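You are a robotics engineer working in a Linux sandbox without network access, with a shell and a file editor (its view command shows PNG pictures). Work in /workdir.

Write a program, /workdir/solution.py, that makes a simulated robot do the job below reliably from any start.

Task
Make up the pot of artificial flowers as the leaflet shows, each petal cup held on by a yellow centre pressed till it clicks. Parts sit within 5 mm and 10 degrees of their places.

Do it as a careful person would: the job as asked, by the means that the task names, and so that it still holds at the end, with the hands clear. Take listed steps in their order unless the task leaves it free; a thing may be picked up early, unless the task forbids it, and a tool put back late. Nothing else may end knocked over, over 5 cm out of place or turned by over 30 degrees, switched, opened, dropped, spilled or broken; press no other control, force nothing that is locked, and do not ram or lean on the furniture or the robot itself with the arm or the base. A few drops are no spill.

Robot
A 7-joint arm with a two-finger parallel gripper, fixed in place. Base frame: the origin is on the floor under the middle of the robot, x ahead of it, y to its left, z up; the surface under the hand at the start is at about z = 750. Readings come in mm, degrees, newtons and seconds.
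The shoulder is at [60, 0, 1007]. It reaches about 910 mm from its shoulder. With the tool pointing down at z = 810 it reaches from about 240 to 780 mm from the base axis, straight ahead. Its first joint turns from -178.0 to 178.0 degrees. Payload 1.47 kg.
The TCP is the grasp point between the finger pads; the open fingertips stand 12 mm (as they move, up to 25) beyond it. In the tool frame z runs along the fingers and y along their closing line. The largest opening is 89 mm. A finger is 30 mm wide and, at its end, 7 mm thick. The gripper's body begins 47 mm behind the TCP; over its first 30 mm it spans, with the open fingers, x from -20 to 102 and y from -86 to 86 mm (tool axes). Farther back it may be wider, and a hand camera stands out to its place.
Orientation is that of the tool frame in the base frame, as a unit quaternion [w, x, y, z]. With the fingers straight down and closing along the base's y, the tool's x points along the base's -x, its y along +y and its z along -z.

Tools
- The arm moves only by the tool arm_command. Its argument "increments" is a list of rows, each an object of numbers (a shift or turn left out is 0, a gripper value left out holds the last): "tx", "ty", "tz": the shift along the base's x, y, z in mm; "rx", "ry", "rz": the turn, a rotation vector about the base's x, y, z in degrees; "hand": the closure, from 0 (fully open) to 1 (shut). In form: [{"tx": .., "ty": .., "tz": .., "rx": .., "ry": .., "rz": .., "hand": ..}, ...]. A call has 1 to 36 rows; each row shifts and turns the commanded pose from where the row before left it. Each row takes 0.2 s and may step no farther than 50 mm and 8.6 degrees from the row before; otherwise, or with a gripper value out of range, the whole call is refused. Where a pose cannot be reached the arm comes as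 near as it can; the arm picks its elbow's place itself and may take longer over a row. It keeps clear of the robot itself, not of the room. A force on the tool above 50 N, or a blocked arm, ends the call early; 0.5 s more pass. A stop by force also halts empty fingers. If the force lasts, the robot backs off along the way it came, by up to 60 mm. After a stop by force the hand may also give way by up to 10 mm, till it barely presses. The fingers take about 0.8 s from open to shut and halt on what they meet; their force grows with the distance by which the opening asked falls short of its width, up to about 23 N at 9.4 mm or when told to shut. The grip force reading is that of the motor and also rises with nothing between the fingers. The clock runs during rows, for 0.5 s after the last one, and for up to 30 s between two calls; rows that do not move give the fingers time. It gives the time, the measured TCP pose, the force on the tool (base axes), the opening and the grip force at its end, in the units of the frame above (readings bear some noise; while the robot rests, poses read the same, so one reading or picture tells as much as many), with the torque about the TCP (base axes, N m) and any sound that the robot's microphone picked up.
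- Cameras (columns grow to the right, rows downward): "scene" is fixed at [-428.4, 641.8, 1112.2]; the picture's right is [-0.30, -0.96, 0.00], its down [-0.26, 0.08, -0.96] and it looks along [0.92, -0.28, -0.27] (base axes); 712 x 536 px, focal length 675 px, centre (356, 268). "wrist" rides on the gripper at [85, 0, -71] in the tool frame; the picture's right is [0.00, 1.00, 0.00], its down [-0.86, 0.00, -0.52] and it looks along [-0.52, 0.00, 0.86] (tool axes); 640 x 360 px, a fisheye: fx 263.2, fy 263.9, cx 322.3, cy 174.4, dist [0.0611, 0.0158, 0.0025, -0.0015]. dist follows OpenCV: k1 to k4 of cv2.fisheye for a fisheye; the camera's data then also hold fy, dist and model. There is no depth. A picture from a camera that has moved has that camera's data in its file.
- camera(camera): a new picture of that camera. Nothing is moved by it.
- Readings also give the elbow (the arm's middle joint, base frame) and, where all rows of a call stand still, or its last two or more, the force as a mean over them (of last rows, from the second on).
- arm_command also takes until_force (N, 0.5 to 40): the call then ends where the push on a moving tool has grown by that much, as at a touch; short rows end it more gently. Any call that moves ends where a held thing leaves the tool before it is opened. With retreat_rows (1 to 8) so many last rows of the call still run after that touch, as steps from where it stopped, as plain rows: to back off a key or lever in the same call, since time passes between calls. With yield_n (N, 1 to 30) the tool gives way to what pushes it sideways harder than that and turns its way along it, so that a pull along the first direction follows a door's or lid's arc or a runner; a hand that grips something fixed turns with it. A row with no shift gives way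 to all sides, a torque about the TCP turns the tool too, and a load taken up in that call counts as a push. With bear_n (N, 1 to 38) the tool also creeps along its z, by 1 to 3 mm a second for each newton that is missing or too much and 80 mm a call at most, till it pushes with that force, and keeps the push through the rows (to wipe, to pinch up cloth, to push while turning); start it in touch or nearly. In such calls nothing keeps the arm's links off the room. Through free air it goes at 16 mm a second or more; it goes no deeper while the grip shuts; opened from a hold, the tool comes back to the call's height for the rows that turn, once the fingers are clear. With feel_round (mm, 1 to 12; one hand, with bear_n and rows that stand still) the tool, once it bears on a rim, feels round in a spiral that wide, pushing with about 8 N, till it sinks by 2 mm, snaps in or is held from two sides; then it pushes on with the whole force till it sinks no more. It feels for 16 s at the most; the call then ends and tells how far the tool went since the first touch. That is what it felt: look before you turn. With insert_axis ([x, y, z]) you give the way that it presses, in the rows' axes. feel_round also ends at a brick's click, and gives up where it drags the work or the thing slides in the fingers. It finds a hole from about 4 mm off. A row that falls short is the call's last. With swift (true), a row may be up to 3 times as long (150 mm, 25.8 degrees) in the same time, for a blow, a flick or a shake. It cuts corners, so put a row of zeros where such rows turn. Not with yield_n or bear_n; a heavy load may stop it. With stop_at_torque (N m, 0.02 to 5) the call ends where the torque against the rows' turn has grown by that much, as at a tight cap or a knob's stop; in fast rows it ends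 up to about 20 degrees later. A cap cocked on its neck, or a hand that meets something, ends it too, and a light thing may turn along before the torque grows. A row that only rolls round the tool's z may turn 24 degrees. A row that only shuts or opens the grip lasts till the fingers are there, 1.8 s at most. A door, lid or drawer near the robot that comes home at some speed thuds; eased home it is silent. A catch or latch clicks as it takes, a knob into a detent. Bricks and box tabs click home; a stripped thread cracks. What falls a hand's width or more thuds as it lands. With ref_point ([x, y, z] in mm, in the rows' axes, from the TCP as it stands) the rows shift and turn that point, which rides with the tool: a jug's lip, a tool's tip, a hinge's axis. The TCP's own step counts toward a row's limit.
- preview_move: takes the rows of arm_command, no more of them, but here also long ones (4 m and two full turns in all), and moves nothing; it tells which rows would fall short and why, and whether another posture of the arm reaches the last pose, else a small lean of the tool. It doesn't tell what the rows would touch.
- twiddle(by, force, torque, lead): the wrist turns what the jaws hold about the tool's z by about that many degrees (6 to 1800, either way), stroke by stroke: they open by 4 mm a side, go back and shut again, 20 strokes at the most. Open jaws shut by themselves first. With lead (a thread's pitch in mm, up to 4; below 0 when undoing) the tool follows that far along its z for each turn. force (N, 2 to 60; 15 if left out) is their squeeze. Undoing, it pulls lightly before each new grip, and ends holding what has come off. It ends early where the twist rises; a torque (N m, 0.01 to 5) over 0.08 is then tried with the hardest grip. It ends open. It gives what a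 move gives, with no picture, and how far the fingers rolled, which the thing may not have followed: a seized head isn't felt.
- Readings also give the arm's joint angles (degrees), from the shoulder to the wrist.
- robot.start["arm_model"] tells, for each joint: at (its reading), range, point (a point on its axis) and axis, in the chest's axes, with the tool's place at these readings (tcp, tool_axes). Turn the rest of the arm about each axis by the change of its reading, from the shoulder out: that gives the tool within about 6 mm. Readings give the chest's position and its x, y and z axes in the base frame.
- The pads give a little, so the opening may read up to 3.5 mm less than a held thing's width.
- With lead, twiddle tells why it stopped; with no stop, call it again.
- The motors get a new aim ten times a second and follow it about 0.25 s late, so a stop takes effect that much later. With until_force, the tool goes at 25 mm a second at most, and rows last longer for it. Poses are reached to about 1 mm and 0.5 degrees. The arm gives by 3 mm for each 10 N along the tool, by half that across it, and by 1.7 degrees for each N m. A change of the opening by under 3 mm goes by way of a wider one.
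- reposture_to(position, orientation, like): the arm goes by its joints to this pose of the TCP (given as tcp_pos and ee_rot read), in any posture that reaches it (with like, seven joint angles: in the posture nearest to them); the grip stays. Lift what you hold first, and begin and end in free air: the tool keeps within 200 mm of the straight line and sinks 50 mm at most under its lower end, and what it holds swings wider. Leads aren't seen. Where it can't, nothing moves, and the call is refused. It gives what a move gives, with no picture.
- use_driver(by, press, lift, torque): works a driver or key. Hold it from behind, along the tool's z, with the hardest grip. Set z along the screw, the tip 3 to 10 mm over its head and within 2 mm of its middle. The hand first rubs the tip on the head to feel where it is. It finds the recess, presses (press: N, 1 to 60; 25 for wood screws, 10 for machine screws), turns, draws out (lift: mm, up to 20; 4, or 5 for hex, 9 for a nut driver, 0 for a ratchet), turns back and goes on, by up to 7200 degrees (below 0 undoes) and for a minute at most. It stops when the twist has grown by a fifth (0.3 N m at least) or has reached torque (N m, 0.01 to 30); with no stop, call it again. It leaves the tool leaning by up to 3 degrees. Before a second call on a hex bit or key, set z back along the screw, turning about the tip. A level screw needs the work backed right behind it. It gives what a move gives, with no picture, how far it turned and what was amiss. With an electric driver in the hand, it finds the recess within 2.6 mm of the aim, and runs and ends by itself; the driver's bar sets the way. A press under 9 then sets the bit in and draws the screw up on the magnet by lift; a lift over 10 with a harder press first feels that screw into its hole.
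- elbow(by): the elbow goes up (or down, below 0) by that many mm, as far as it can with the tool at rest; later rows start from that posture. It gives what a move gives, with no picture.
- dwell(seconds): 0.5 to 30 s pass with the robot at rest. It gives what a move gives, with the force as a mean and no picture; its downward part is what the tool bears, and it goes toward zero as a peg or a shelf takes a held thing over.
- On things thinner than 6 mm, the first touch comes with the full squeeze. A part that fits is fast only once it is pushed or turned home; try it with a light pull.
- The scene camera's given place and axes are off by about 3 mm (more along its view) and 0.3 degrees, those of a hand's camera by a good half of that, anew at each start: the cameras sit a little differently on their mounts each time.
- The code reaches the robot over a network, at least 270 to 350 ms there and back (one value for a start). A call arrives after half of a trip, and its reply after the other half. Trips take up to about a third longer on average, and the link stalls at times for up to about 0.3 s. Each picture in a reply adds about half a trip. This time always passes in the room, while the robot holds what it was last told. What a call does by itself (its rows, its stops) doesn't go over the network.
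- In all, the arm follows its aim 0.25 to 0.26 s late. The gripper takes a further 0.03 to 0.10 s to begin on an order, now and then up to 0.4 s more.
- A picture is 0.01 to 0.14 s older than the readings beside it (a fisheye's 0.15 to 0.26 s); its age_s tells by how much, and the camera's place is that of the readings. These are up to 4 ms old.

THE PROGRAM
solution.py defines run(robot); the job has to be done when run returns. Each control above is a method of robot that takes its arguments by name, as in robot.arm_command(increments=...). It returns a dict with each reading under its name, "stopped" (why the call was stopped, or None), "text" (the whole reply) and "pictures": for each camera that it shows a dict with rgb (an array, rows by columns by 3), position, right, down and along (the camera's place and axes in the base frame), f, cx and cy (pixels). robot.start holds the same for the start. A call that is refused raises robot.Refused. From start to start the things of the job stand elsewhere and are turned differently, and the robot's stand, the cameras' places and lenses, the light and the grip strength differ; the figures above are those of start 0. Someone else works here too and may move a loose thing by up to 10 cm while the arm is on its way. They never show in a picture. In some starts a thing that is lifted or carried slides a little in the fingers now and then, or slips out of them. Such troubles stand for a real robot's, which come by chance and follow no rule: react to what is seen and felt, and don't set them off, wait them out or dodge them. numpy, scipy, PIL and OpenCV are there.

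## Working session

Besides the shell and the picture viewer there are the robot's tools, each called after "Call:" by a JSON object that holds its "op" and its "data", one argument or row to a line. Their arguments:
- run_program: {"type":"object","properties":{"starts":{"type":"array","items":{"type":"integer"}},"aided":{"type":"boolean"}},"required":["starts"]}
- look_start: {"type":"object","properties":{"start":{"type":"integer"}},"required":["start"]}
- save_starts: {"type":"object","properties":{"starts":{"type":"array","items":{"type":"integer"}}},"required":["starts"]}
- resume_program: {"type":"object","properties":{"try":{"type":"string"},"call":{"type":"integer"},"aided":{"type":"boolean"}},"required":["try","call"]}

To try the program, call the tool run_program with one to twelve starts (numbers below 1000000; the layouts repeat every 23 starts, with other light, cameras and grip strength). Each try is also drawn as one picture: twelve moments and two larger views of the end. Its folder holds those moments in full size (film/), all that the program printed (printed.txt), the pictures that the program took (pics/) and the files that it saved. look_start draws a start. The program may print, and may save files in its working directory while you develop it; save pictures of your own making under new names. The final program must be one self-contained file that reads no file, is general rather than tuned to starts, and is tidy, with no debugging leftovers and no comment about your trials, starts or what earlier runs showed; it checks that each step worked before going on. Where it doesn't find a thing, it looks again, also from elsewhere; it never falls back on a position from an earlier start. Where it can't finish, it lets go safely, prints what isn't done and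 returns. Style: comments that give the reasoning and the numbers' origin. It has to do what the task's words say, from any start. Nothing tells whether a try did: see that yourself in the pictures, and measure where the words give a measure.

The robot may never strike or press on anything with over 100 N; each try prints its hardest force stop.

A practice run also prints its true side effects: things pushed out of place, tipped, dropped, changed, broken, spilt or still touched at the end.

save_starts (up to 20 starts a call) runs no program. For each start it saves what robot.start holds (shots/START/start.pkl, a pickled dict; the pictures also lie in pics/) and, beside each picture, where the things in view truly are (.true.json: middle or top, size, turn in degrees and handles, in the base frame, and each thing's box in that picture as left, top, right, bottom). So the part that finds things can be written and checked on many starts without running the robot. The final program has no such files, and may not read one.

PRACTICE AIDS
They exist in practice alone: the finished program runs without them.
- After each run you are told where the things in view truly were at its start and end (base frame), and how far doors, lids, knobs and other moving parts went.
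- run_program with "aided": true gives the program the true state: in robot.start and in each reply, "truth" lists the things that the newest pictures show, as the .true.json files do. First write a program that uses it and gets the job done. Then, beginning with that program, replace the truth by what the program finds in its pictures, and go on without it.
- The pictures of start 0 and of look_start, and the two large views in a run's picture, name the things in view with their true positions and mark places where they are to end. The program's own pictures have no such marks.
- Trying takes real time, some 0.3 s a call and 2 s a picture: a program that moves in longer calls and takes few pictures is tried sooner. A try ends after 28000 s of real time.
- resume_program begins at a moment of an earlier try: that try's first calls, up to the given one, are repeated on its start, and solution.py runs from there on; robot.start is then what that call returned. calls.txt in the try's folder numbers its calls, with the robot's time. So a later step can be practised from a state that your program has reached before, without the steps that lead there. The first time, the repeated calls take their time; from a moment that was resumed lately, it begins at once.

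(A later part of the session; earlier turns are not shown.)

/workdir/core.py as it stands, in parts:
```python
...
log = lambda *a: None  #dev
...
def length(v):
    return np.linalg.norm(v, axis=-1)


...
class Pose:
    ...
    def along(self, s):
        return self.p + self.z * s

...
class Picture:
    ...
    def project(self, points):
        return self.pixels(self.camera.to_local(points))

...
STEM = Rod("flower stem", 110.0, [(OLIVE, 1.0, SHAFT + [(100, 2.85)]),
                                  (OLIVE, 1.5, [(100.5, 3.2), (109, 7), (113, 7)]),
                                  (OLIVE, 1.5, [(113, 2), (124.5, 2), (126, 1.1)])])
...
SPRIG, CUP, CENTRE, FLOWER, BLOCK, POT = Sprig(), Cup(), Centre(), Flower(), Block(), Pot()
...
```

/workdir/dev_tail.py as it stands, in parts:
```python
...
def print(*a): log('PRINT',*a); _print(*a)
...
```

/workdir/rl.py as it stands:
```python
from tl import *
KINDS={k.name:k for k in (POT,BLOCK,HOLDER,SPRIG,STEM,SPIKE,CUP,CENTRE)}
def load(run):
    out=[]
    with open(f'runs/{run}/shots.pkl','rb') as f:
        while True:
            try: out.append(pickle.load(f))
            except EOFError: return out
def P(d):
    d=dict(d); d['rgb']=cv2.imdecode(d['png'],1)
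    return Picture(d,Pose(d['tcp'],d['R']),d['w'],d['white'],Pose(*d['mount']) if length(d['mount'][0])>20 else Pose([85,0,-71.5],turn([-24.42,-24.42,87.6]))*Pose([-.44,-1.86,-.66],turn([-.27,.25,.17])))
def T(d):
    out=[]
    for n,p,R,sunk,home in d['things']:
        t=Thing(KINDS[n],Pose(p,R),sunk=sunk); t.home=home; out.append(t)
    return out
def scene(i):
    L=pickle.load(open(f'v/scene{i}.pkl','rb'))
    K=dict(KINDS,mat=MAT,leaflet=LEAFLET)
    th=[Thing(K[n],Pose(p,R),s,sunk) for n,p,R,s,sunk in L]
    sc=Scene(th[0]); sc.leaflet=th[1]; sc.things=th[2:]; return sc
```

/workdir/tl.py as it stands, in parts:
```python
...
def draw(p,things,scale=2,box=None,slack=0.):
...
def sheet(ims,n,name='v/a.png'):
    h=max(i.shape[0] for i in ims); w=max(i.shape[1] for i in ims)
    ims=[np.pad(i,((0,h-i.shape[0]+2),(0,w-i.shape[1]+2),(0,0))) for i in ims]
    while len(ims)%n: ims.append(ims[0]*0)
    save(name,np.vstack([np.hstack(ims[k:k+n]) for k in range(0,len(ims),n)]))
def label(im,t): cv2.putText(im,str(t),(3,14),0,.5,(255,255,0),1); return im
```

View /workdir/v/a.png

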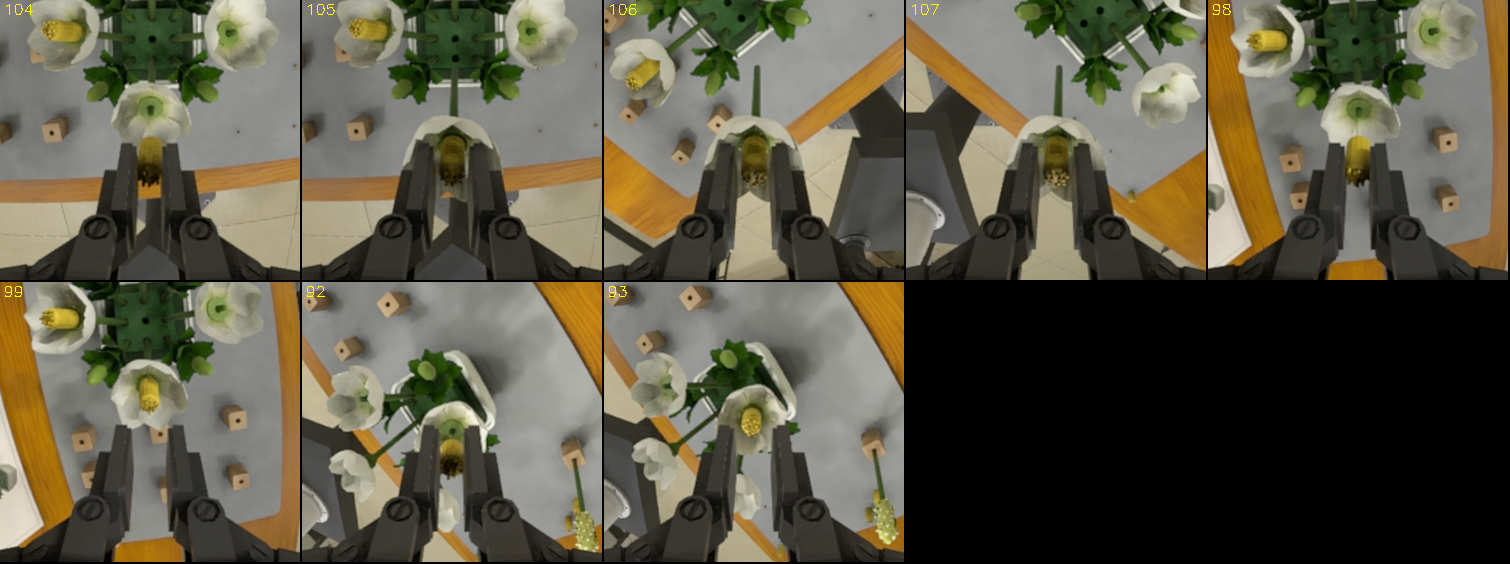

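```bash
cd /workdir && python - <<'E'
from rl import *
ims=[]
for run,n in (('0',105),('0',107),('2',102),('6',104),('10',114),('21',111)):
    D=load('023_start'+run); p=P(D[n]); im=draw(p,[],4)[150*4:270*4,260*4:385*4]
    ims.append(label(np.ascontiguousarray(im),run+' w%.1f'%D[n]['w']))
sheet(ims,3)
im=cv2.imread('runs/023_start0/film/09_806s.png'); print(im.shape)
E
```

```text
(400, 640, 3)
```

View /workdir/v/a.png

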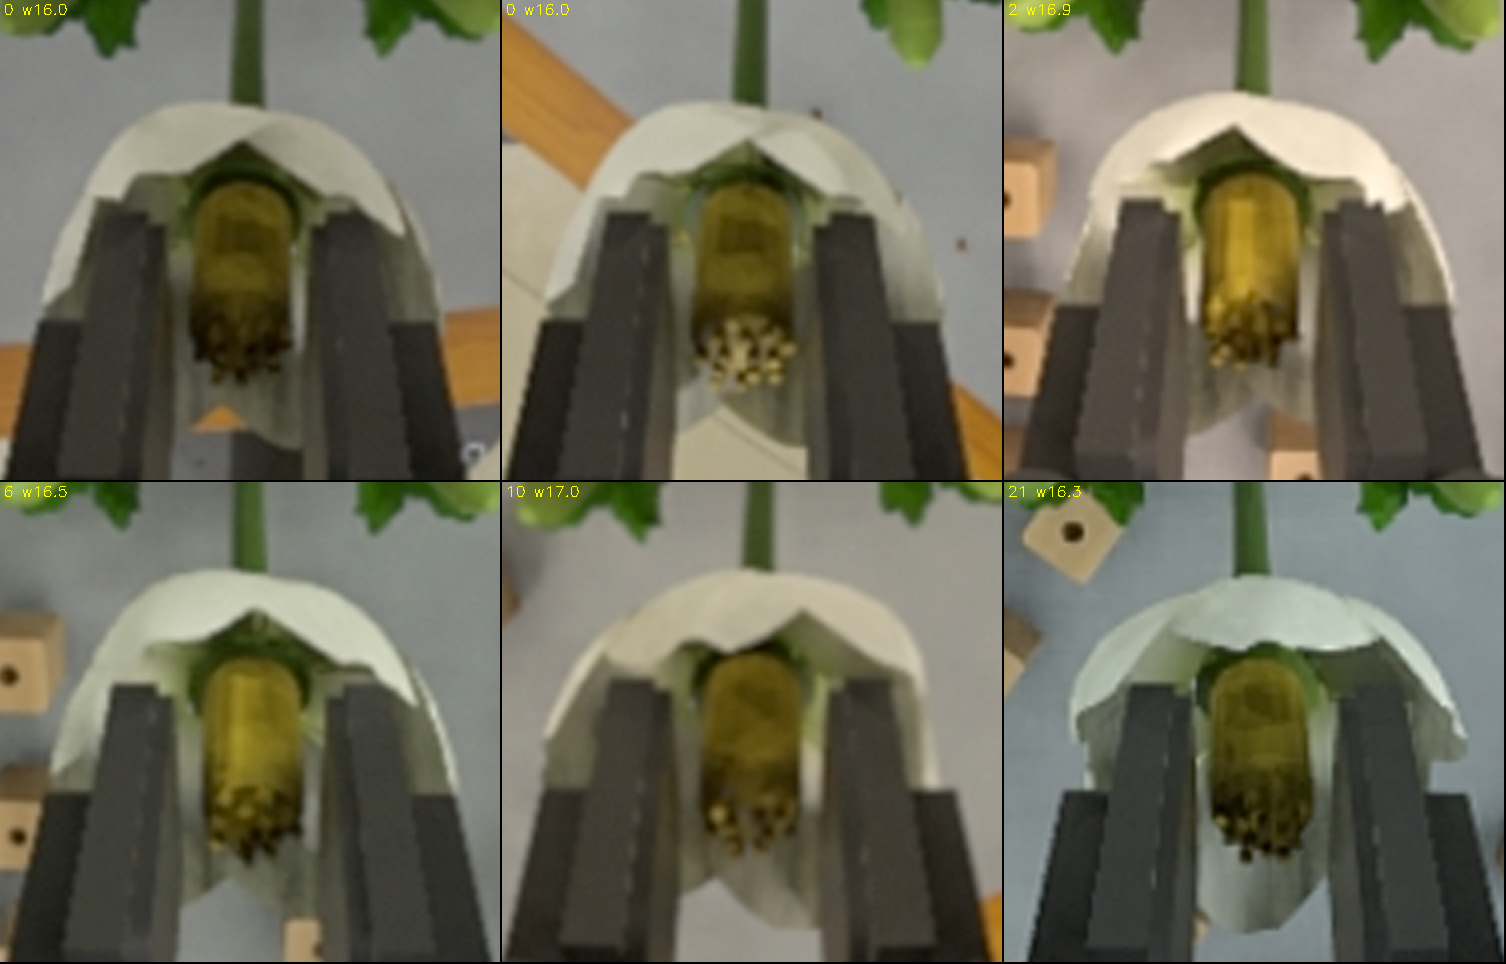

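View /workdir/runs/023_start0/film/09_806s.png

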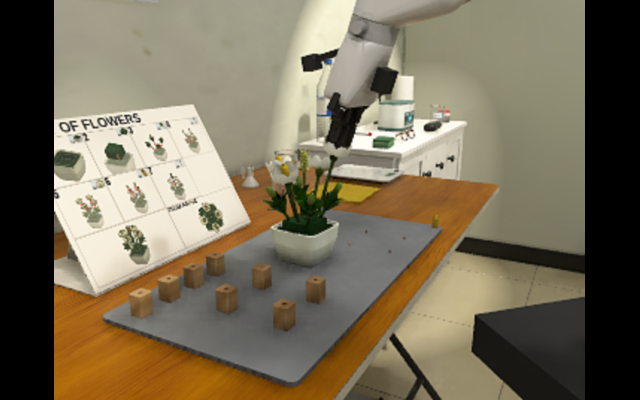

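```bash
cd /workdir && for s in 7 0 2 6 10 21 9; do echo -n "$s: "; grep -E "grasp \(20|push flower centre|did not stay" runs/023_start$s/log.txt | sed -E 's/.*grasp (\([^)]*\)) width ([0-9.]*).*/\1\2/; s/.*push.*(True|False).*/p/; s/.*did not stay.*/FAIL/' | tr '\n' ' '; echo; done; echo; head -24 runs/023_start3/log.txt | cut -c1-250; grep -h -E "elbow|reposture" runs/023_start*/log.txt | cut -c1-200 | head -12; tail -qn1 runs/023_start*/log.txt
```

```text
7: (20 0 0 3 14)12.20 p (20 0 0 3 14)12.20 p (20 0 0 3 14)12.50 p (20 0 0 3 14)12.10 p 
0: (20 -20 -8 3 14)12.30 p (20 0 0 3 14)12.30 p (20 0 0 3 14)12.30 p FAIL (20 -20 -8 3 14)12.10 (20 0 0 3 14)12.60 p FAIL 
2: (20 0 0 3 14)12.40 p FAIL (20 0 0 3 14)12.20 (20 0 0 3 14)12.40 p (20 0 0 3 14)11.90 p (20 0 0 3 14)12.50 p 
6: (20 -10 -8 3 14)12.40 p (20 0 0 3 14)12.70 p FAIL (20 0 0 3 14)12.20 (20 0 0 3 14)12.20 p FAIL (20 28 -11.50 4 14)12.40 (20 0 0 3 14)12.20 (20 0 0 3 14)12.40 
10: (20 -20 -8 3 14)12.50 p (20 -20 -8 3 14)12.20 p (20 0 0 3 14)12.30 p FAIL (20 0 0 3 14)12.70 (20 0 0 3 14)12.40 (20 0 0 3 14)12.40 p 
21: (20 0 0 3 14)12.10 p (20 0 0 3 14)12.50 p FAIL (20 0 0 3 14)12.00 (20 0 0 3 14)12.80 p FAIL (20 -10 -8 3 14)12.20 (20 0 0 3 14)12.60 p 
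9: (20 0 0 3 14)12.00 p (20 0 0 3 14)12.50 p FAIL (20 0 0 3 14)12.70 (20 -10 -8 3 14)12.20 p 

c12 p3 elbow [-219.6 -73.3 1085.5] (10.20 -84.00 -26.70 167.70 -28.50 70.80 4.40)
c13 p3    >> (out of reach, approached as far as the arm can: row 1)
c13 p3 elbow [-216.1 -73.0 1087.2] (9.40 -83.50 -26.30 167.70 -27.70 70.40 3.70) [-0.8 -0.2 0.8]
c15 p4 elbow [-185.9 -94.0 1145.9] (11.30 -67.80 -56.50 145.50 -42.90 65.90 -18.90)
c16 p4 elbow [-26.8 78.4 1278.6] (-47.10 -33.40 -12.20 148.20 16.90 52.90 -67.20) [-1.4 -0.2 1.3]
c26 p8 stock <pot [540.8 39.3 791.0] t0.0 b25 s0.99> <block [355.1 14.6 775.0] t0.0 b62 s0.96> <holder [491.9 153.3 774.5] t0.0 b90 s0.98> <holder [491.3 243.4 774.5] t0.0 b3 s0.98> <holder [391.1 242.1 774.5] t0.0 b90 s0.97> <holder [392.2 152.2 774
c37 p13 calibrate 7 [-2.28 -0.78 0.16 -0.12 0.10 -0.03 0.05 2.04 -0.05 0.20] rms 0.62 <block [355.1 14.6 775.0] t0.0 b62 s0.96>
c37 p13 stock <pot [540.9 40.9 791.0] t0.0 b25 s0.99> <holder [491.9 155.0 774.5] t0.0 b90 s0.98> <holder [491.2 245.1 774.5] t0.0 b88 s0.98> <holder [391.0 243.7 774.5] t0.0 b90 s0.97> <holder [392.3 153.9 774.5] t0.0 b1 s0.95> <holder [592.3 150.7 
c37 p13 == stem block (0 0)
c37 p13 elbow [-48.0 151.5 1242.5] (-37.30 -36.90 88.10 157.60 -5.60 47.10 102.30)
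c38 p13    >> (out of reach, approached as far as the arm can: row 1)
c38 p13 elbow [45.5 69.4 1297.1] (-30.40 -12.30 75.90 155.50 -35.70 55.70 125.90) [-1.0 0.7 -1.0]
c40 p14 refit <block [355.3 16.5 775.0] t0.0 b63 s0.90> moved [0.2 -0.1 0.1] scores (0.90 0.91 0.90)
c40 p14 fetch <block [355.3 16.5 775.0] t0.0 b63 s0.90> cost 0.23 0.00 (0.31)
c43 p15 refit <block [355.4 16.4 775.0] t0.0 b63 s0.89> moved [0.1 -0.1 0.0] scores (0.90 0.90 0.86)
c45 p15 grasp (28 0 0 6 14) width 57.90 force [0.1 -0.2 -0.9] err [0.7 0.0 0.8]
c47 p16 held <block [334.7 -5.2 810.2] t0.3 b63 s0.76> foot [-0.1 0.1 -0.1] turn 0.08 (0.76 0.68) shows 0.76
c48 p16    >> (stopped in row 11: the held thing left the tool; the commanded pose is now the measured one)
c48 p16 PRINT stem block: it slipped out of the fingers
c48 p16 == stem block (0 0)
c55 p19 elbow [-113.3 -17.8 1245.2] (18.40 -41.70 47.70 143.50 10.90 55.00 55.60)
c56 p19    >> (out of reach, approached as far as the arm can: row 1)
c56 p19 elbow [-35.9 -57.2 1283.5] (44.10 -30.30 26.00 143.50 -11.10 55.10 73.60) [-0.4 -1.2 0.8]
c60 p21 elbow [-197.3 -140.5 963.5] (24.10 -107.50 -27.80 167.80 -37.10 95.30 15.20)
c22 p8 elbow [203.1 -120.1 1237.8] (-55.90 37.10 86.00 110.90 -39.30 47.20 -0.80)
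c23 p8 elbow [163.8 -37.6 1280.8] (-45.80 15.90 67.60 113.00 -6.80 39.10 -22.10) [-0.2 0.7 1.2]
c25 p9 elbow [203.9 127.3 1236.0] (28.60 33.60 57.30 111.50 -33.00 45.10 12.00)
c26 p9 elbow [134.5 138.3 1261.6] (52.80 22.30 29.20 112.90 -8.80 39.70 -4.00) [-0.3 1.7 2.0]
c91 p27 elbow [242.2 227.6 1077.3] (41.40 73.40 73.50 64.80 -46.70 99.50 -127.10)
c92 p27 elbow [168.2 238.4 1151.1] (60.60 51.80 26.00 67.90 -6.50 87.10 -146.50) [-0.8 0.1 0.4]
c365 p99 elbow [58.4 216.0 1212.3] (102.90 40.30 -60.70 74.30 16.10 89.10 100.90)
c366 p99 elbow [105.3 184.0 1237.5] (84.80 29.90 -29.50 74.60 -2.80 87.50 112.40) [-0.7 -0.4 0.3]
c427 p118 elbow [237.8 -216.6 1113.7] (118.40 -68.80 -89.00 135.00 -64.90 56.40 -26.60)
c428 p118 elbow [177.4 -100.4 1263.2] (120.10 -28.80 -96.00 139.80 -17.00 31.10 -58.80) [0.7 0.1 -0.1]
c445 p124 elbow [92.3 179.5 1240.4] (94.10 31.90 -61.70 82.60 19.30 96.60 3.70)
c446 p124 elbow [114.6 155.0 1257.1] (85.20 25.70 -46.80 83.10 11.40 94.60 9.40) [-1.5 -0.7 0.5]
c511 p148 END cpu 66 real 2038
c615 p181 END cpu 79 real 2433
c583 p170 END cpu 74 real 2512
c701 p183 END cpu 142 real 2986
c777 p294 END cpu 44 real 1910
c688 p207 END cpu 105 real 2919
c501 p132 END cpu 73 real 2121
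c796 p234 END cpu 198 real 3349
```

```bash
cd /workdir && cat > lg.sh <<'E'
#!/bin/bash
# lg.sh RUN pattern before after [nth]
f=runs/$1/log.txt
n=$(grep -n -- "$2" $f | sed -n "${5:-1}p" | cut -d: -f1)
sed -n "$((n-$3>0?n-$3:1)),$((n+$4))p" $f | grep -v "elbow\|out of reach" | sed 's/the force on the tool changed by as much as was asked; the commanded pose now lies on the row.s line, as far along as the tool got//' | cut -c1-${W:-175}
E
chmod +x lg.sh; echo 2; ./lg.sh 023_start2 PRINT 3 8; echo 21; ./lg.sh 023_start21 PRINT 3 8; echo 6;  ./lg.sh 023_start6 PRINT 9 4; echo 10;  ./lg.sh 023_start10 PRINT 7 4; grep -h "held <" runs/023_start*/log.txt | awk '{gsub(/[][]/,""); for(i=1;i<=NF;i++) if($i=="foot"){d=sqrt($(i+1)^2+$(i+2)^2+$(i+3)^2); if(d>2.5) print}}' | cut -c1-150
```

```text
2
c302 p84 stem <flower [501.6 -40.2 867.9] t18.3 b-89 s0.54> tip moved [0.7 -1.3 -0.4] (0.40)
c302 p84 == petal cup (0 -1)
c304 p85 refit <cup [714.1 23.4 776.7] t67.6 b10 s0.38> moved [-1.5 2.6 3.2] scores (0.82 0.60 0.14)
c304 p85 PRINT petal cup: the petal cup is no longer where it was
c304 p85 == petal cup (0 -1)
c309 p87 stock <cup [297.1 -74.6 772.4] t20.4 b174 s0.82>
c312 p88 refit <cup [287.8 -82.0 769.6] t34.1 b-179 s0.62> moved [-6.7 -7.0 -1.6] scores (0.62 0.62)
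c312 p88 fetch <cup [287.8 -82.0 769.6] t34.1 b-179 s0.62> cost 8.89 0.88 (5.01)
c312 p88 shift 4.36 7
c315 p89 refit <cup [287.6 -81.9 768.5] t35.1 b178 s0.62> moved [-0.0 -0.2 -1.0] scores (0.67 0.61 0.62)
c318 p89 grasp (17 -30 0 10 14) width 48.10 force [0.5 -0.4 1.2] err [0.1 -0.6 0.6]
c322 p89 put down petal cup [348.9 -195.2 759.3] 0.00 at [0.8 -0.3 2.0] True
21
c319 p78 stem <flower [609.7 -14.1 867.7] t19.3 b36 s0.56> tip moved [0.2 1.0 -0.3] (0.38)
c319 p78 == petal cup (0 1)
c321 p79 refit <cup [377.4 -186.3 770.0] t0.0 b0 s0.52> moved [0.2 0.6 0.0] scores (0.74 0.83 -0.01)
c321 p79 PRINT petal cup: the petal cup is no longer where it was
c321 p79 == petal cup (0 1)
c326 p81 stock <cup [401.7 -142.6 770.0] t0.0 b0 s0.73>
c328 p82 refit <cup [401.4 -142.4 770.0] t0.0 b0 s0.67> moved [-0.3 0.2 0.0] scores (0.74 0.71 0.56)
c328 p82 fetch <cup [401.4 -142.4 770.0] t0.0 b0 s0.67> cost 0.73 0.65 (0.04 0.04 0.04)
c331 p83 refit <cup [401.5 -142.5 770.0] t0.0 b0 s0.62> moved [0.1 -0.1 0.0] scores (0.74 0.56 0.57)
6
c310 p86 held <cup [449.2 343.7 967.0] t18.7 b-43 s0.41> foot [0.2 0.2 0.2] turn 0.39 (0.41 0.41) shows 0.41
c310 p86 stem <stem [425.4 368.0 867.9] t18.8 b-42 s0.41> tip moved [1.2 1.7 0.4] (0.64 -0.02)
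c317 p86 push petal cup foot [-0.2 -0.2 15.3] force [0.9 -0.7 -0.4] True ()
c320 p87 held <cup [451.9 343.7 967.7] t19.1 b-40 s0.41> foot [-0.8 -0.3 -0.8] turn 0.40 (0.41 0.42) shows 0.41
c320 p87 stem <stem [421.2 372.2 869.5] t11.5 b-39 s0.31> tip moved [-9.6 9.7 3.7] (0.24)
c322 p88 track <holes [402.3 389.5 819.0] t0.0 b45 s0.98> [0.0 -0.3 0.0] -0.00 0.98 1
c324 p89 held <cup [451.5 345.6 967.9] t19.0 b-41 s0.41> foot [-0.1 -0.0 -0.1] turn 0.17 (0.41 0.42) shows 0.41
c324 p89 stem <stem [422.6 369.6 868.9] t14.9 b-44 s0.19> tip moved [-6.4 3.8 2.2] (0.12)
c324 p89 PRINT petal cup: the flower stem is not in its place
c324 p89 == petal cup (0 -1)
c327 p89 put down petal cup [458.8 198.3 759.3] 0.00 at [-0.5 -0.2 0.1] True
c335 p92 stock <stem [352.3 534.8 795.9] t125.1 b135 s0.89>
c335 p92 == flower centre (1 0)
10
c267 p71 held <cup [330.9 322.3 795.4] t0.2 b-160 s0.52> foot [0.3 0.7 0.3] turn 0.10 (0.52 0.52) shows 0.52
c271 p73 held <cup [358.8 569.0 967.3] t19.2 b114 s0.42> foot [-0.3 -0.8 -0.4] turn 0.22 (0.42 0.41) shows 0.42
c271 p73 stem <stem [374.5 537.5 867.1] t19.1 b106 s0.41> tip moved [4.2 1.5 -0.5] (0.16 0.54)
c274 p73 push petal cup foot [0.5 -0.4 16.1] force [0.4 -0.6 -1.0] True ()
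c277 p74 held <cup [364.5 569.7 967.0] t19.2 b105 s0.43> foot [-0.1 0.3 -0.0] turn 0.21 (0.43 0.40) shows 0.43
c277 p74 stem <stem [375.7 538.6 866.9] t20.1 b101 s0.51> tip moved [2.9 2.6 -0.6] (0.50)
c285 p74 push petal cup foot [-0.2 -0.0 15.7] force [0.8 0.7 -1.5] True ()
c286 p74 PRINT petal cup: the petal cup cannot be put in as it is held
c286 p74 == petal cup (0 1)
c289 p74 put down petal cup [421.7 270.8 759.3] 0.00 at [-0.8 -0.2 -1.6] True
c295 p76 refit <cup [420.7 269.6 770.0] t0.0 b0 s0.56> moved [0.5 1.9 -5.3] scores (0.58 0.55)
c295 p76 fetch <cup [420.7 269.6 770.0] t0.0 b0 s0.56> cost 3.93 3.25 (0.44 7.69 0.55)
c161 p46 held <stem 331.3 569.9 874.0 t1.4 b172 s0.64> foot -2.8 -1.4 -0.2 turn 1.52 (0.64 0.64) shows 0.64
c104 p34 held <sprig 504.5 320.6 791.1 t79.5 b42 s0.82> foot 0.2 0.5 2.7 turn 1.25 (0.82 0.82) shows 0.78
c514 p146 held <spike 590.4 -194.7 896.0 t1.4 b-63 s0.53> foot -2.2 1.3 0.2 turn 1.05 (0.53 0.54) shows 0.45
c610 p156 held <spike 567.2 -245.2 896.0 t0.4 b-153 s0.68> foot 2.7 0.8 0.5 turn 0.85 (0.68 0.68) shows 0.63
c106 p32 held <sprig 415.6 148.9 888.0 t26.8 b135 s0.79> foot -4.0 0.2 3.1 turn 2.95 (0.79 0.79) shows 0.78
c64 p22 held <sprig 119.7 428.8 799.5 t75.9 b130 s0.79> foot 2.8 -0.3 -1.7 turn 1.89 (0.79 0.77) shows 0.75
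c339 p103 held <stem 366.1 504.8 874.2 t0.6 b-83 s0.56> foot 3.3 -0.8 -0.2 turn 1.86 (0.56 0.56) shows 0.55
c488 p147 held <spike 571.7 262.6 898.3 t1.1 b130 s0.48> foot -2.5 0.9 -0.6 turn 0.78 (0.48 0.48) shows 0.40
c516 p153 held <spike 363.6 402.9 929.8 t0.8 b60 s0.47> foot -2.8 -0.3 -0.4 turn 0.91 (0.47 0.46) shows 0.34
c538 p157 held <spike 364.9 407.7 929.9 t1.7 b89 s0.45> foot -4.9 -0.1 0.2 turn 2.03 (0.45 0.46) shows 0.34
```

```bash
cd /workdir && python - <<'E'
from rl import *
ims=[]
for run,ns in (('6',(85,86,87,89)),('10',(72,73,74))):
    D=load('023_start'+run)
    for n in ns:
        p=P(D[n]); st=[t for t in T(D[n]) if t.kind is STEM and t.home==((0,-1) if run=='6' else (0,1))]
        im=draw(p,st,3,(st[0].pose.along(105),62))
        ims.append(label(np.ascontiguousarray(im),run+' %d'%n))
sheet(ims,4)
E
for s in 7 0 2 6 10 21 9; do echo -n "$s: "; grep -E "stem <stem|push petal" runs/023_start$s/log.txt | sed -E 's/.*tip moved (.*)/\1/; s/.*push petal cup foot (\[[^]]*\]).*/P\1 |/' | tr '\n' ' '; echo; done
```

```text
7: [-0.1 -1.8 0.9] (0.20 0.90) P[0.4 1.3 1.2] | [0.6 -0.0 0.9] (0.80 0.96) P[-0.2 0.2 1.6] | [0.9 1.2 0.8] (0.76 0.98) P[1.2 0.9 1.8] | [0.6 1.2 1.0] (0.74 0.98) P[1.1 -1.5 1.7] | 
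0: [2.5 -0.7 -1.3] (0.92 0.22) P[-0.2 -0.0 2.9] | [1.3 0.3 0.8] (0.62 0.95) P[0.3 1.4 1.1] | [1.1 1.4 0.5] (0.69 0.99) P[1.0 1.1 2.2] | [0.2 0.6 0.1] (0.55 -0.11) P[0.1 -0.5 2.7] | 
2: [-1.7 0.5 0.5] (0.69 0.96) P[0.9 -0.6 1.9] | [0.5 0.2 0.5] (0.66 0.92) P[1.5 -0.5 2.8] | [-0.6 2.5 1.0] (0.67 0.46) P[-2.3 -0.2 1.8] | [-1.2 2.3 1.0] (0.17 0.95) P[0.2 -0.1 1.3] | 
6: [-0.7 -0.7 0.0] (0.97 0.20) P[-0.4 -0.3 2.7] | [-0.0 -1.2 0.6] (0.87 0.98) P[0.8 0.0 1.9] | [1.5 -1.2 0.7] (0.89 0.70) P[0.5 0.1 2.1] | [1.2 1.7 0.4] (0.64 -0.02) P[-0.2 -0.2 15.3] | [-9.6 9.7 3.7] (0.24) [-6.4 3.8 2.2] (0.12) [1.5 -3.2 1.1] (0.38 0.00) [2.3 -1.7 0.8] (0.33 0.00) 
10: [-0.5 2.2 -0.1] (0.95 -0.08) P[1.0 -0.6 2.6] | [4.2 1.5 -0.5] (0.16 0.54) P[0.5 -0.4 16.1] | [2.9 2.6 -0.6] (0.50) P[-0.2 -0.0 15.7] | [-7.8 -2.8 0.2] (0.96 0.01) P[-0.6 -0.4 2.5] | [0.7 2.8 0.5] (0.60 0.92) P[-0.5 1.0 1.9] | [-1.4 1.0 1.1] (0.60 0.97) P[-0.3 0.2 1.7] | 
21: [0.4 -0.7 0.3] (0.73 0.95) P[-0.2 -0.2 1.9] | [0.2 -1.5 0.8] (0.72 0.99) P[-0.0 0.2 2.0] | [2.0 -1.4 0.6] (0.69 0.99) P[1.0 -0.5 2.1] | [-0.3 -0.5 0.1] (0.88 0.96) P[0.4 0.9 3.1] | 
9: [1.0 0.7 0.3] (0.90 0.83) P[1.1 -0.0 2.1] | [-1.4 0.3 1.0] (0.76 0.97) P[-0.1 -0.8 2.2] | [4.3 -4.4 -1.0] (0.33 0.49) P[-0.1 -0.4 15.8] | [5.8 -1.2 -1.6] (0.57) P[-0.2 -0.6 8.9] | [-13.2 2.4 3.0] (0.61) P[1.8 -1.0 2.9] | [-5.3 -2.0 0.6] (0.40 0.00) P[1.1 0.9 -7.9] | [-7.0 0.9 1.4] (0.00) [-8.6 2.5 1.9] (0.00) 
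```

View /workdir/v/a.png

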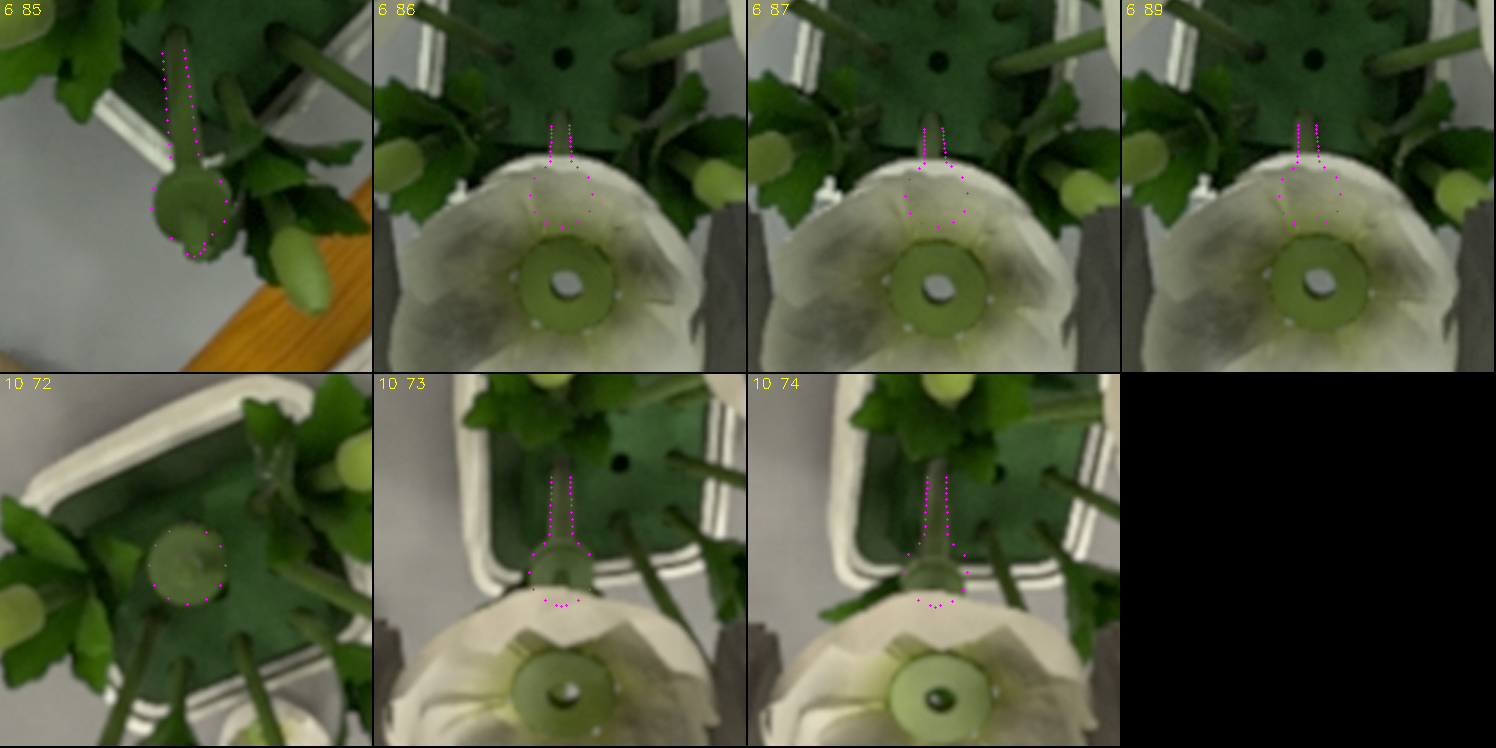

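```bash
cd /workdir && W=150 ./lg.sh 023_start9 PRINT 5 75 | grep -v "refit\|== leaf"; grep -h "push \(stem\|leaf\|flower stem\|bud\)" runs/023_start*/log.txt | awk '{gsub(/[][]/,""); k=$4$5; z=$9; n[k]++; if(z<5){s[k]+=z; q[k]+=z*z; m[k]++}} END{for(k in n) print k,n[k],m[k],s[k]/m[k],sqrt(q[k]/m[k]-(s[k]/m[k])^2)}'
```

```text
c77 p25 fetch <sprig [258.1 307.8 781.3] t66.5 b-48 s0.68> cost 1.03 0.30 (0.83 8.01 18.65)
c83 p26 grasp (96 45 9 6 14) width 0.20 force [-0.4 -0.3 -0.7] err [-0.8 0.3 0.5]
c85 p26 PRINT leaf sprig: the fingers missed the leaf sprig
c87 p27 fetch <sprig [256.0 309.0 780.4] t65.5 b-48 s0.55> cost 2.35 0.30 (1.94 7.90 18.40)
c92 p28 grasp (96 45 9 6 14) width 0.10 force [1.1 -0.6 0.7] err [-0.6 0.7 0.3]
c94 p28 PRINT leaf sprig: the fingers missed the leaf sprig
c96 p29 fetch <sprig [256.5 309.2 782.5] t63.9 b-48 s0.69> cost 1.90 0.30 (1.45 7.99 18.32)
c101 p30 grasp (96 65 9 6 14) width 0.10 force [-0.2 -0.2 0.0] err [0.5 -0.2 0.1]
c103 p30 PRINT leaf sprig: the fingers missed the leaf sprig
c105 p31 fetch <sprig [256.2 308.8 781.9] t63.7 b-48 s0.54> cost 3.96 0.30 (3.46 7.89 18.42)
c111 p32 grasp (96 35 9 6 14) width 0.00 force [0.1 0.0 0.9] err [-0.5 0.1 0.0]
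c113 p32 PRINT leaf sprig: the fingers missed the leaf sprig
c115 p33 PRINT leaf sprig: the leaf sprig is no longer where it was
c119 p35 stock <sprig [248.8 305.8 768.7] t71.6 b-57 s0.90>
c121 p36 fetch <sprig [248.6 306.2 770.3] t72.8 b-57 s0.78> cost 1.09 0.30 (8.36 18.33 0.87)
c126 p37 grasp (96 45 9 6 14) width 11.90 force [-0.4 1.0 0.7] err [-0.1 -0.1 -0.4]
c128 p38 held <sprig [248.5 305.5 796.6] t75.1 b-59 s0.76> foot [0.3 1.4 -0.8] turn 0.97 (0.76 0.76) shows 0.76
c130 p39 track <holes [436.1 353.0 819.0] t0.0 b48 s0.92> [0.4 -1.0 0.0] 0.74 0.81 2
c134 p39 push leaf sprig foot [-0.1 0.1 -1.9] force [-0.1 0.1 -0.7] True ()
c138 p40 check <sprig [397.2 351.7 856.6] t28.4 b-179 s0.96> [1.2 1.1 0.7]
c140 p41 fetch <sprig [275.9 540.2 775.4] t72.0 b4 s0.66> cost inf 0.30 (8.38 18.31)
c140 p41 shift 2.02 16
c145 p42 grasp (36 77 -11 4 14) width 5.80 force [0.5 -0.5 0.5] err [-0.3 0.2 0.1]
c149 p42 put down leaf sprig [161.9 450.1 764.1] 78.00 at [0.3 -0.3 -3.0] True
c155 p44 fetch <sprig [123.3 418.5 773.1] t76.7 b-142 s0.83> cost 1.13 0.30 (0.60 13.70)
c161 p45 grasp (96 45 9 6 14) width 11.50 force [0.5 -0.2 0.1] err [0.2 -0.4 -0.1]
c163 p46 held <sprig [124.3 420.0 796.8] t74.4 b-142 s0.79> foot [-0.3 -0.2 2.2] turn 1.11 (0.79 0.78) shows 0.77
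c165 p47 track <holes [435.6 354.6 819.0] t0.0 b48 s0.89> [-0.5 1.6 0.0] -0.14 0.80 1
c168 p47 push leaf sprig foot [-0.4 -0.9 -2.1] force [-0.1 -0.3 -0.7] True ()
c172 p48 check <sprig [438.0 315.7 856.6] t28.4 b-85 s0.94> [0.7 1.3 0.7]
c174 p49 fetch <sprig [306.2 496.7 774.4] t77.3 b49 s0.64> cost inf 0.30 (13.57)
c174 p49 shift 6.36 16
c180 p50 grasp (62 -77 13 5 14) width 5.90 force [-4.9 -3.8 0.5] err [-3.5 -0.9 -0.9]
c181 p50    >> (stopped in row 8: the held thing left the tool; the commanded pose is now the measured one)
c181 p50 PRINT leaf sprig: it slipped out of the fingers
c185 p52 stock <sprig [310.4 509.9 774.3] t73.2 b44 s0.76>
c187 p53 fetch <sprig [309.9 509.5 773.6] t73.6 b43 s0.80> cost inf 0.30 (11.12)
c187 p53 shift 4.99 16
c194 p54 grasp (62 -77 13 5 14) width 18.60 force [-5.2 -7.9 2.8] err [-2.5 -2.9 -1.3]
c195 p54 PRINT leaf sprig: the leaf sprig is caught
c200 p54 put down leaf sprig [161.9 450.1 764.1] 78.00 at [-0.1 -0.5 3.3] True
c206 p56 fetch <sprig [109.3 404.9 772.5] t88.0 b-139 s0.90> cost 1.61 0.30 (1.20)
c208 p56 travel: reposture True [38.9 343.1 814.6] [46.5 346.0 868.7] (127.20 -19.60 -16.30 160.10 -68.30 49.40 117.60)
c213 p56 travel: reposture True [38.9 343.1 814.6] [41.0 352.0 822.4] (81.30 -8.90 28.30 159.40 -74.80 37.10 133.60)
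c216 p56 PRINT leaf sprig: there is no clear way there
flowerstem 27 27 1.42963 0.600503
leafsprig 32 28 -1.68214 0.941524
budspike 17 10 3.54 0.854634
stemblock 7 7 0.185714 0.135526
```

```bash
cd /workdir && python - <<'E'
from rl import *
ims=[]
D=load('023_start9')
for n in (25,26,29,33,36,49,50,53,54,55,56):
    p=P(D[n]); ts=[t for t in T(D[n+1]) if t.kind is SPRIG and t.home is None]
    c=min(ts,key=lambda t:length(p.project(t.middle)-[320,150]))
    ims.append(label(draw(p,ts,2,(c.middle,90)),n))
sheet(ims,4)
E
W=170 ./lg.sh 023_start9 "no clear way" 9 24 | grep -v "refit\|== leaf"; grep -h "push bud" runs/023_start*/log.txt | cut -c1-90 | tr '\n' ' '
```

```text
c206 p56 fetch <sprig [109.3 404.9 772.5] t88.0 b-139 s0.90> cost 1.61 0.30 (1.20)
c208 p56 travel: reposture True [38.9 343.1 814.6] [46.5 346.0 868.7] (127.20 -19.60 -16.30 160.10 -68.30 49.40 117.60)
c213 p56 travel: reposture True [38.9 343.1 814.6] [41.0 352.0 822.4] (81.30 -8.90 28.30 159.40 -74.80 37.10 133.60)
c216 p56 PRINT leaf sprig: there is no clear way there
c218 p57 fetch <sprig [109.0 404.6 772.2] t88.5 b-139 s0.91> cost 1.63 0.30 (1.01)
c223 p58 grasp (96 55 9 6 14) width 11.70 force [-1.1 -0.7 0.4] err [-0.5 -0.5 0.3]
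c225 p59 held <sprig [109.6 404.4 796.4] t88.1 b-138 s0.79> foot [-0.0 -1.0 1.2] turn 0.86 (0.79 0.79) shows 0.78
c230 p61 track <holes [437.9 358.0 819.0] t0.0 b47 s0.72> [2.3 3.5 0.0] -0.39 0.01 6
c232 p62 track <holes [434.7 357.5 819.0] t0.0 b47 s0.00> [-3.2 -0.6 0.0] -0.03 0.56 1
c235 p62 push leaf sprig foot [-1.2 -0.6 -1.2] force [-0.8 -1.0 -0.8] True ()
c239 p63 check <sprig [477.0 360.5 856.5] t28.8 b5 s0.91> [-1.0 1.0 0.5]
c239 p63 == flower stem (1 0)
c241 p64 PRINT flower stem: the flower stem is no longer where it was
c241 p64 == flower stem (1 0)
c245 p66 stock <stem [186.2 673.5 786.1] t121.7 b147 s0.90>
c247 p67 PRINT flower stem: the flower stem is no longer where it was
c247 p67 == flower stem (1 0)
c252 p69 stock <stem [639.2 155.6 756.9] t81.9 b113 s0.73>
c255 p70 PRINT flower stem: the flower stem is no longer where it was
c483 p137 push bud spike foot [-0.1 -0.5 3.0] force [0.6 -0.2 0.8] True () c562 p158 push bud spike foot [1.0 -1.0 2.4] force [-0.5 0.9 -1.2] True () c520 p147 push bud spike foot [-0.9 1.0 3.1] force [1.1 -0.4 -0.2] True () c615 p157 push bud spike foot [-0.6 -0.3 2.7] force [0.1 0.3 -0.5] True () c530 p153 push bud spike foot [-0.1 0.3 3.7] force [-0.5 -1.1 -0.2] True () c483 p127 push bud spike foot [-0.1 -0.8 3.0] force [-0.1 0.2 -0.1] True () c493 p148 push bud spike foot [0.2 -0.0 4.4] force [0.6 -0.2 -0.2] True () c500 p150 push bud spike foot [0.4 -0.2 5.0] force [-0.0 0.9 -1.3] True () c506 p151 push bud spike foot [3.1 -0.5 4.9] force [0.0 0.4 -1.7] True () c513 p152 push bud spike foot [-2.0 0.5 30.9] force [0.1 -0.5 -1.0] True () c520 p154 push bud spike foot [1.0 1.9 5.4] force [0.9 1.3 -0.8] True () c528 p155 push bud spike foot [-0.3 -2.3 31.3] force [0.3 -0.4 0.1] True () c535 p156 push bud spike foot [4.6 0.8 5.3]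 force [0.2 0.2 -0.5] True () c542 p158 push bud spike foot [-3.0 -3.0 31.1] force [0.2 0.1 0.3] True () c549 p159 push bud spike foot [3.8 -2.1 31.2] force [-0.5 -0.5 -0.6] True () c554 p160 push bud spike foot [-3.6 1.9 4.9] force [0.0 0.7 -0.4] True () c616 p178 push bud spike foot [-0.2 0.2 3.3] force [-0.8 -0.2 -0.0] True () Traceback (most recent call last):
  File "<stdin>", line 6, in <module>
ValueError: min() iterable argument is empty
```

View /workdir/v/a.png

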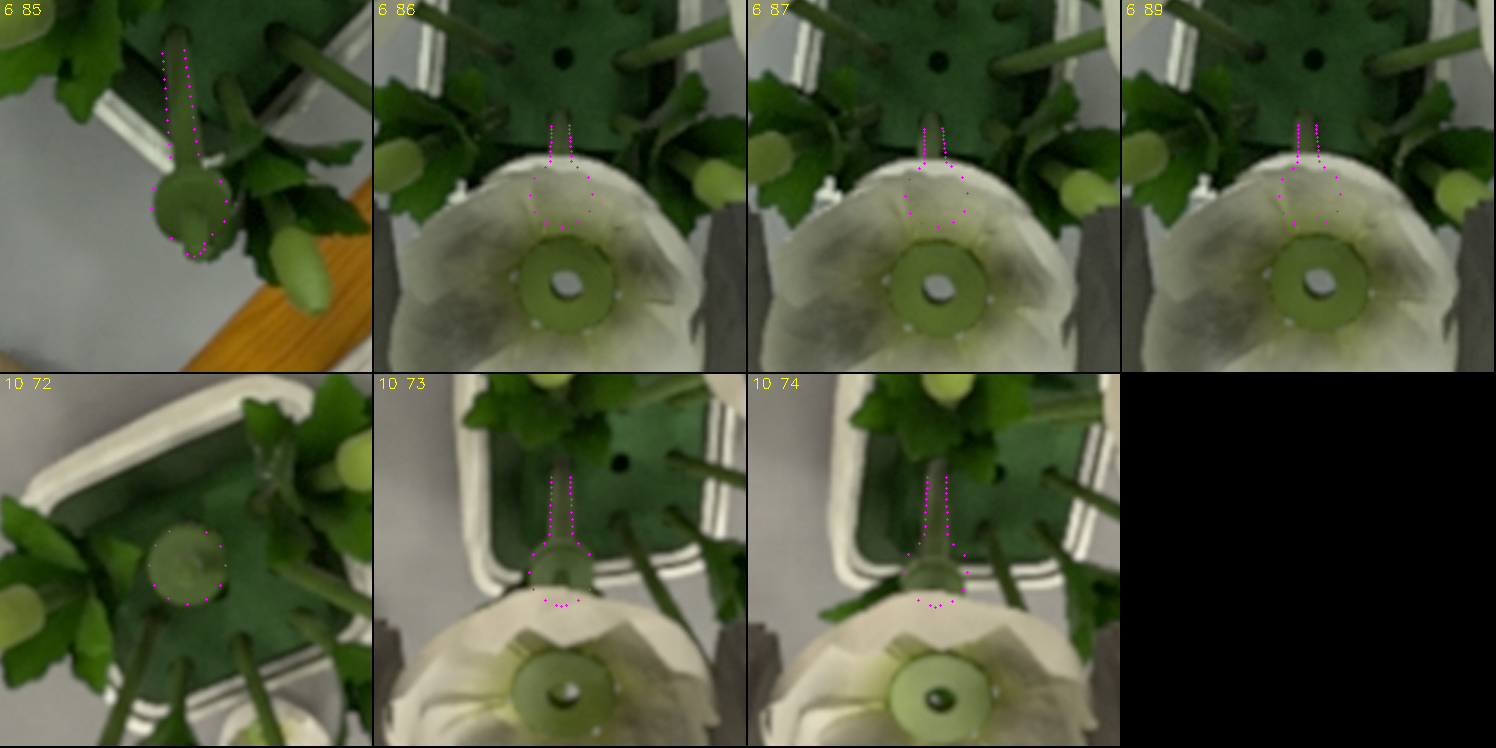

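```bash
cd /workdir && python - <<'E'
from rl import *
ims=[]
D=load('023_start9')
for n in (25,26,29,33,36,49,50,51,53,54,55,64):
    p=P(D[n]); ts=[t for t in T(D[n+(n in (25,29,36,49,53))]) if t.kind in (SPRIG,STEM) and t.home is None]
    im=draw(p,ts,2)[100:500,440:840]
    ims.append(label(np.ascontiguousarray(cv2.resize(im,None,fx=.9,fy=.9)),n))
sheet(ims,4)
E
```

```text
(no output)
```

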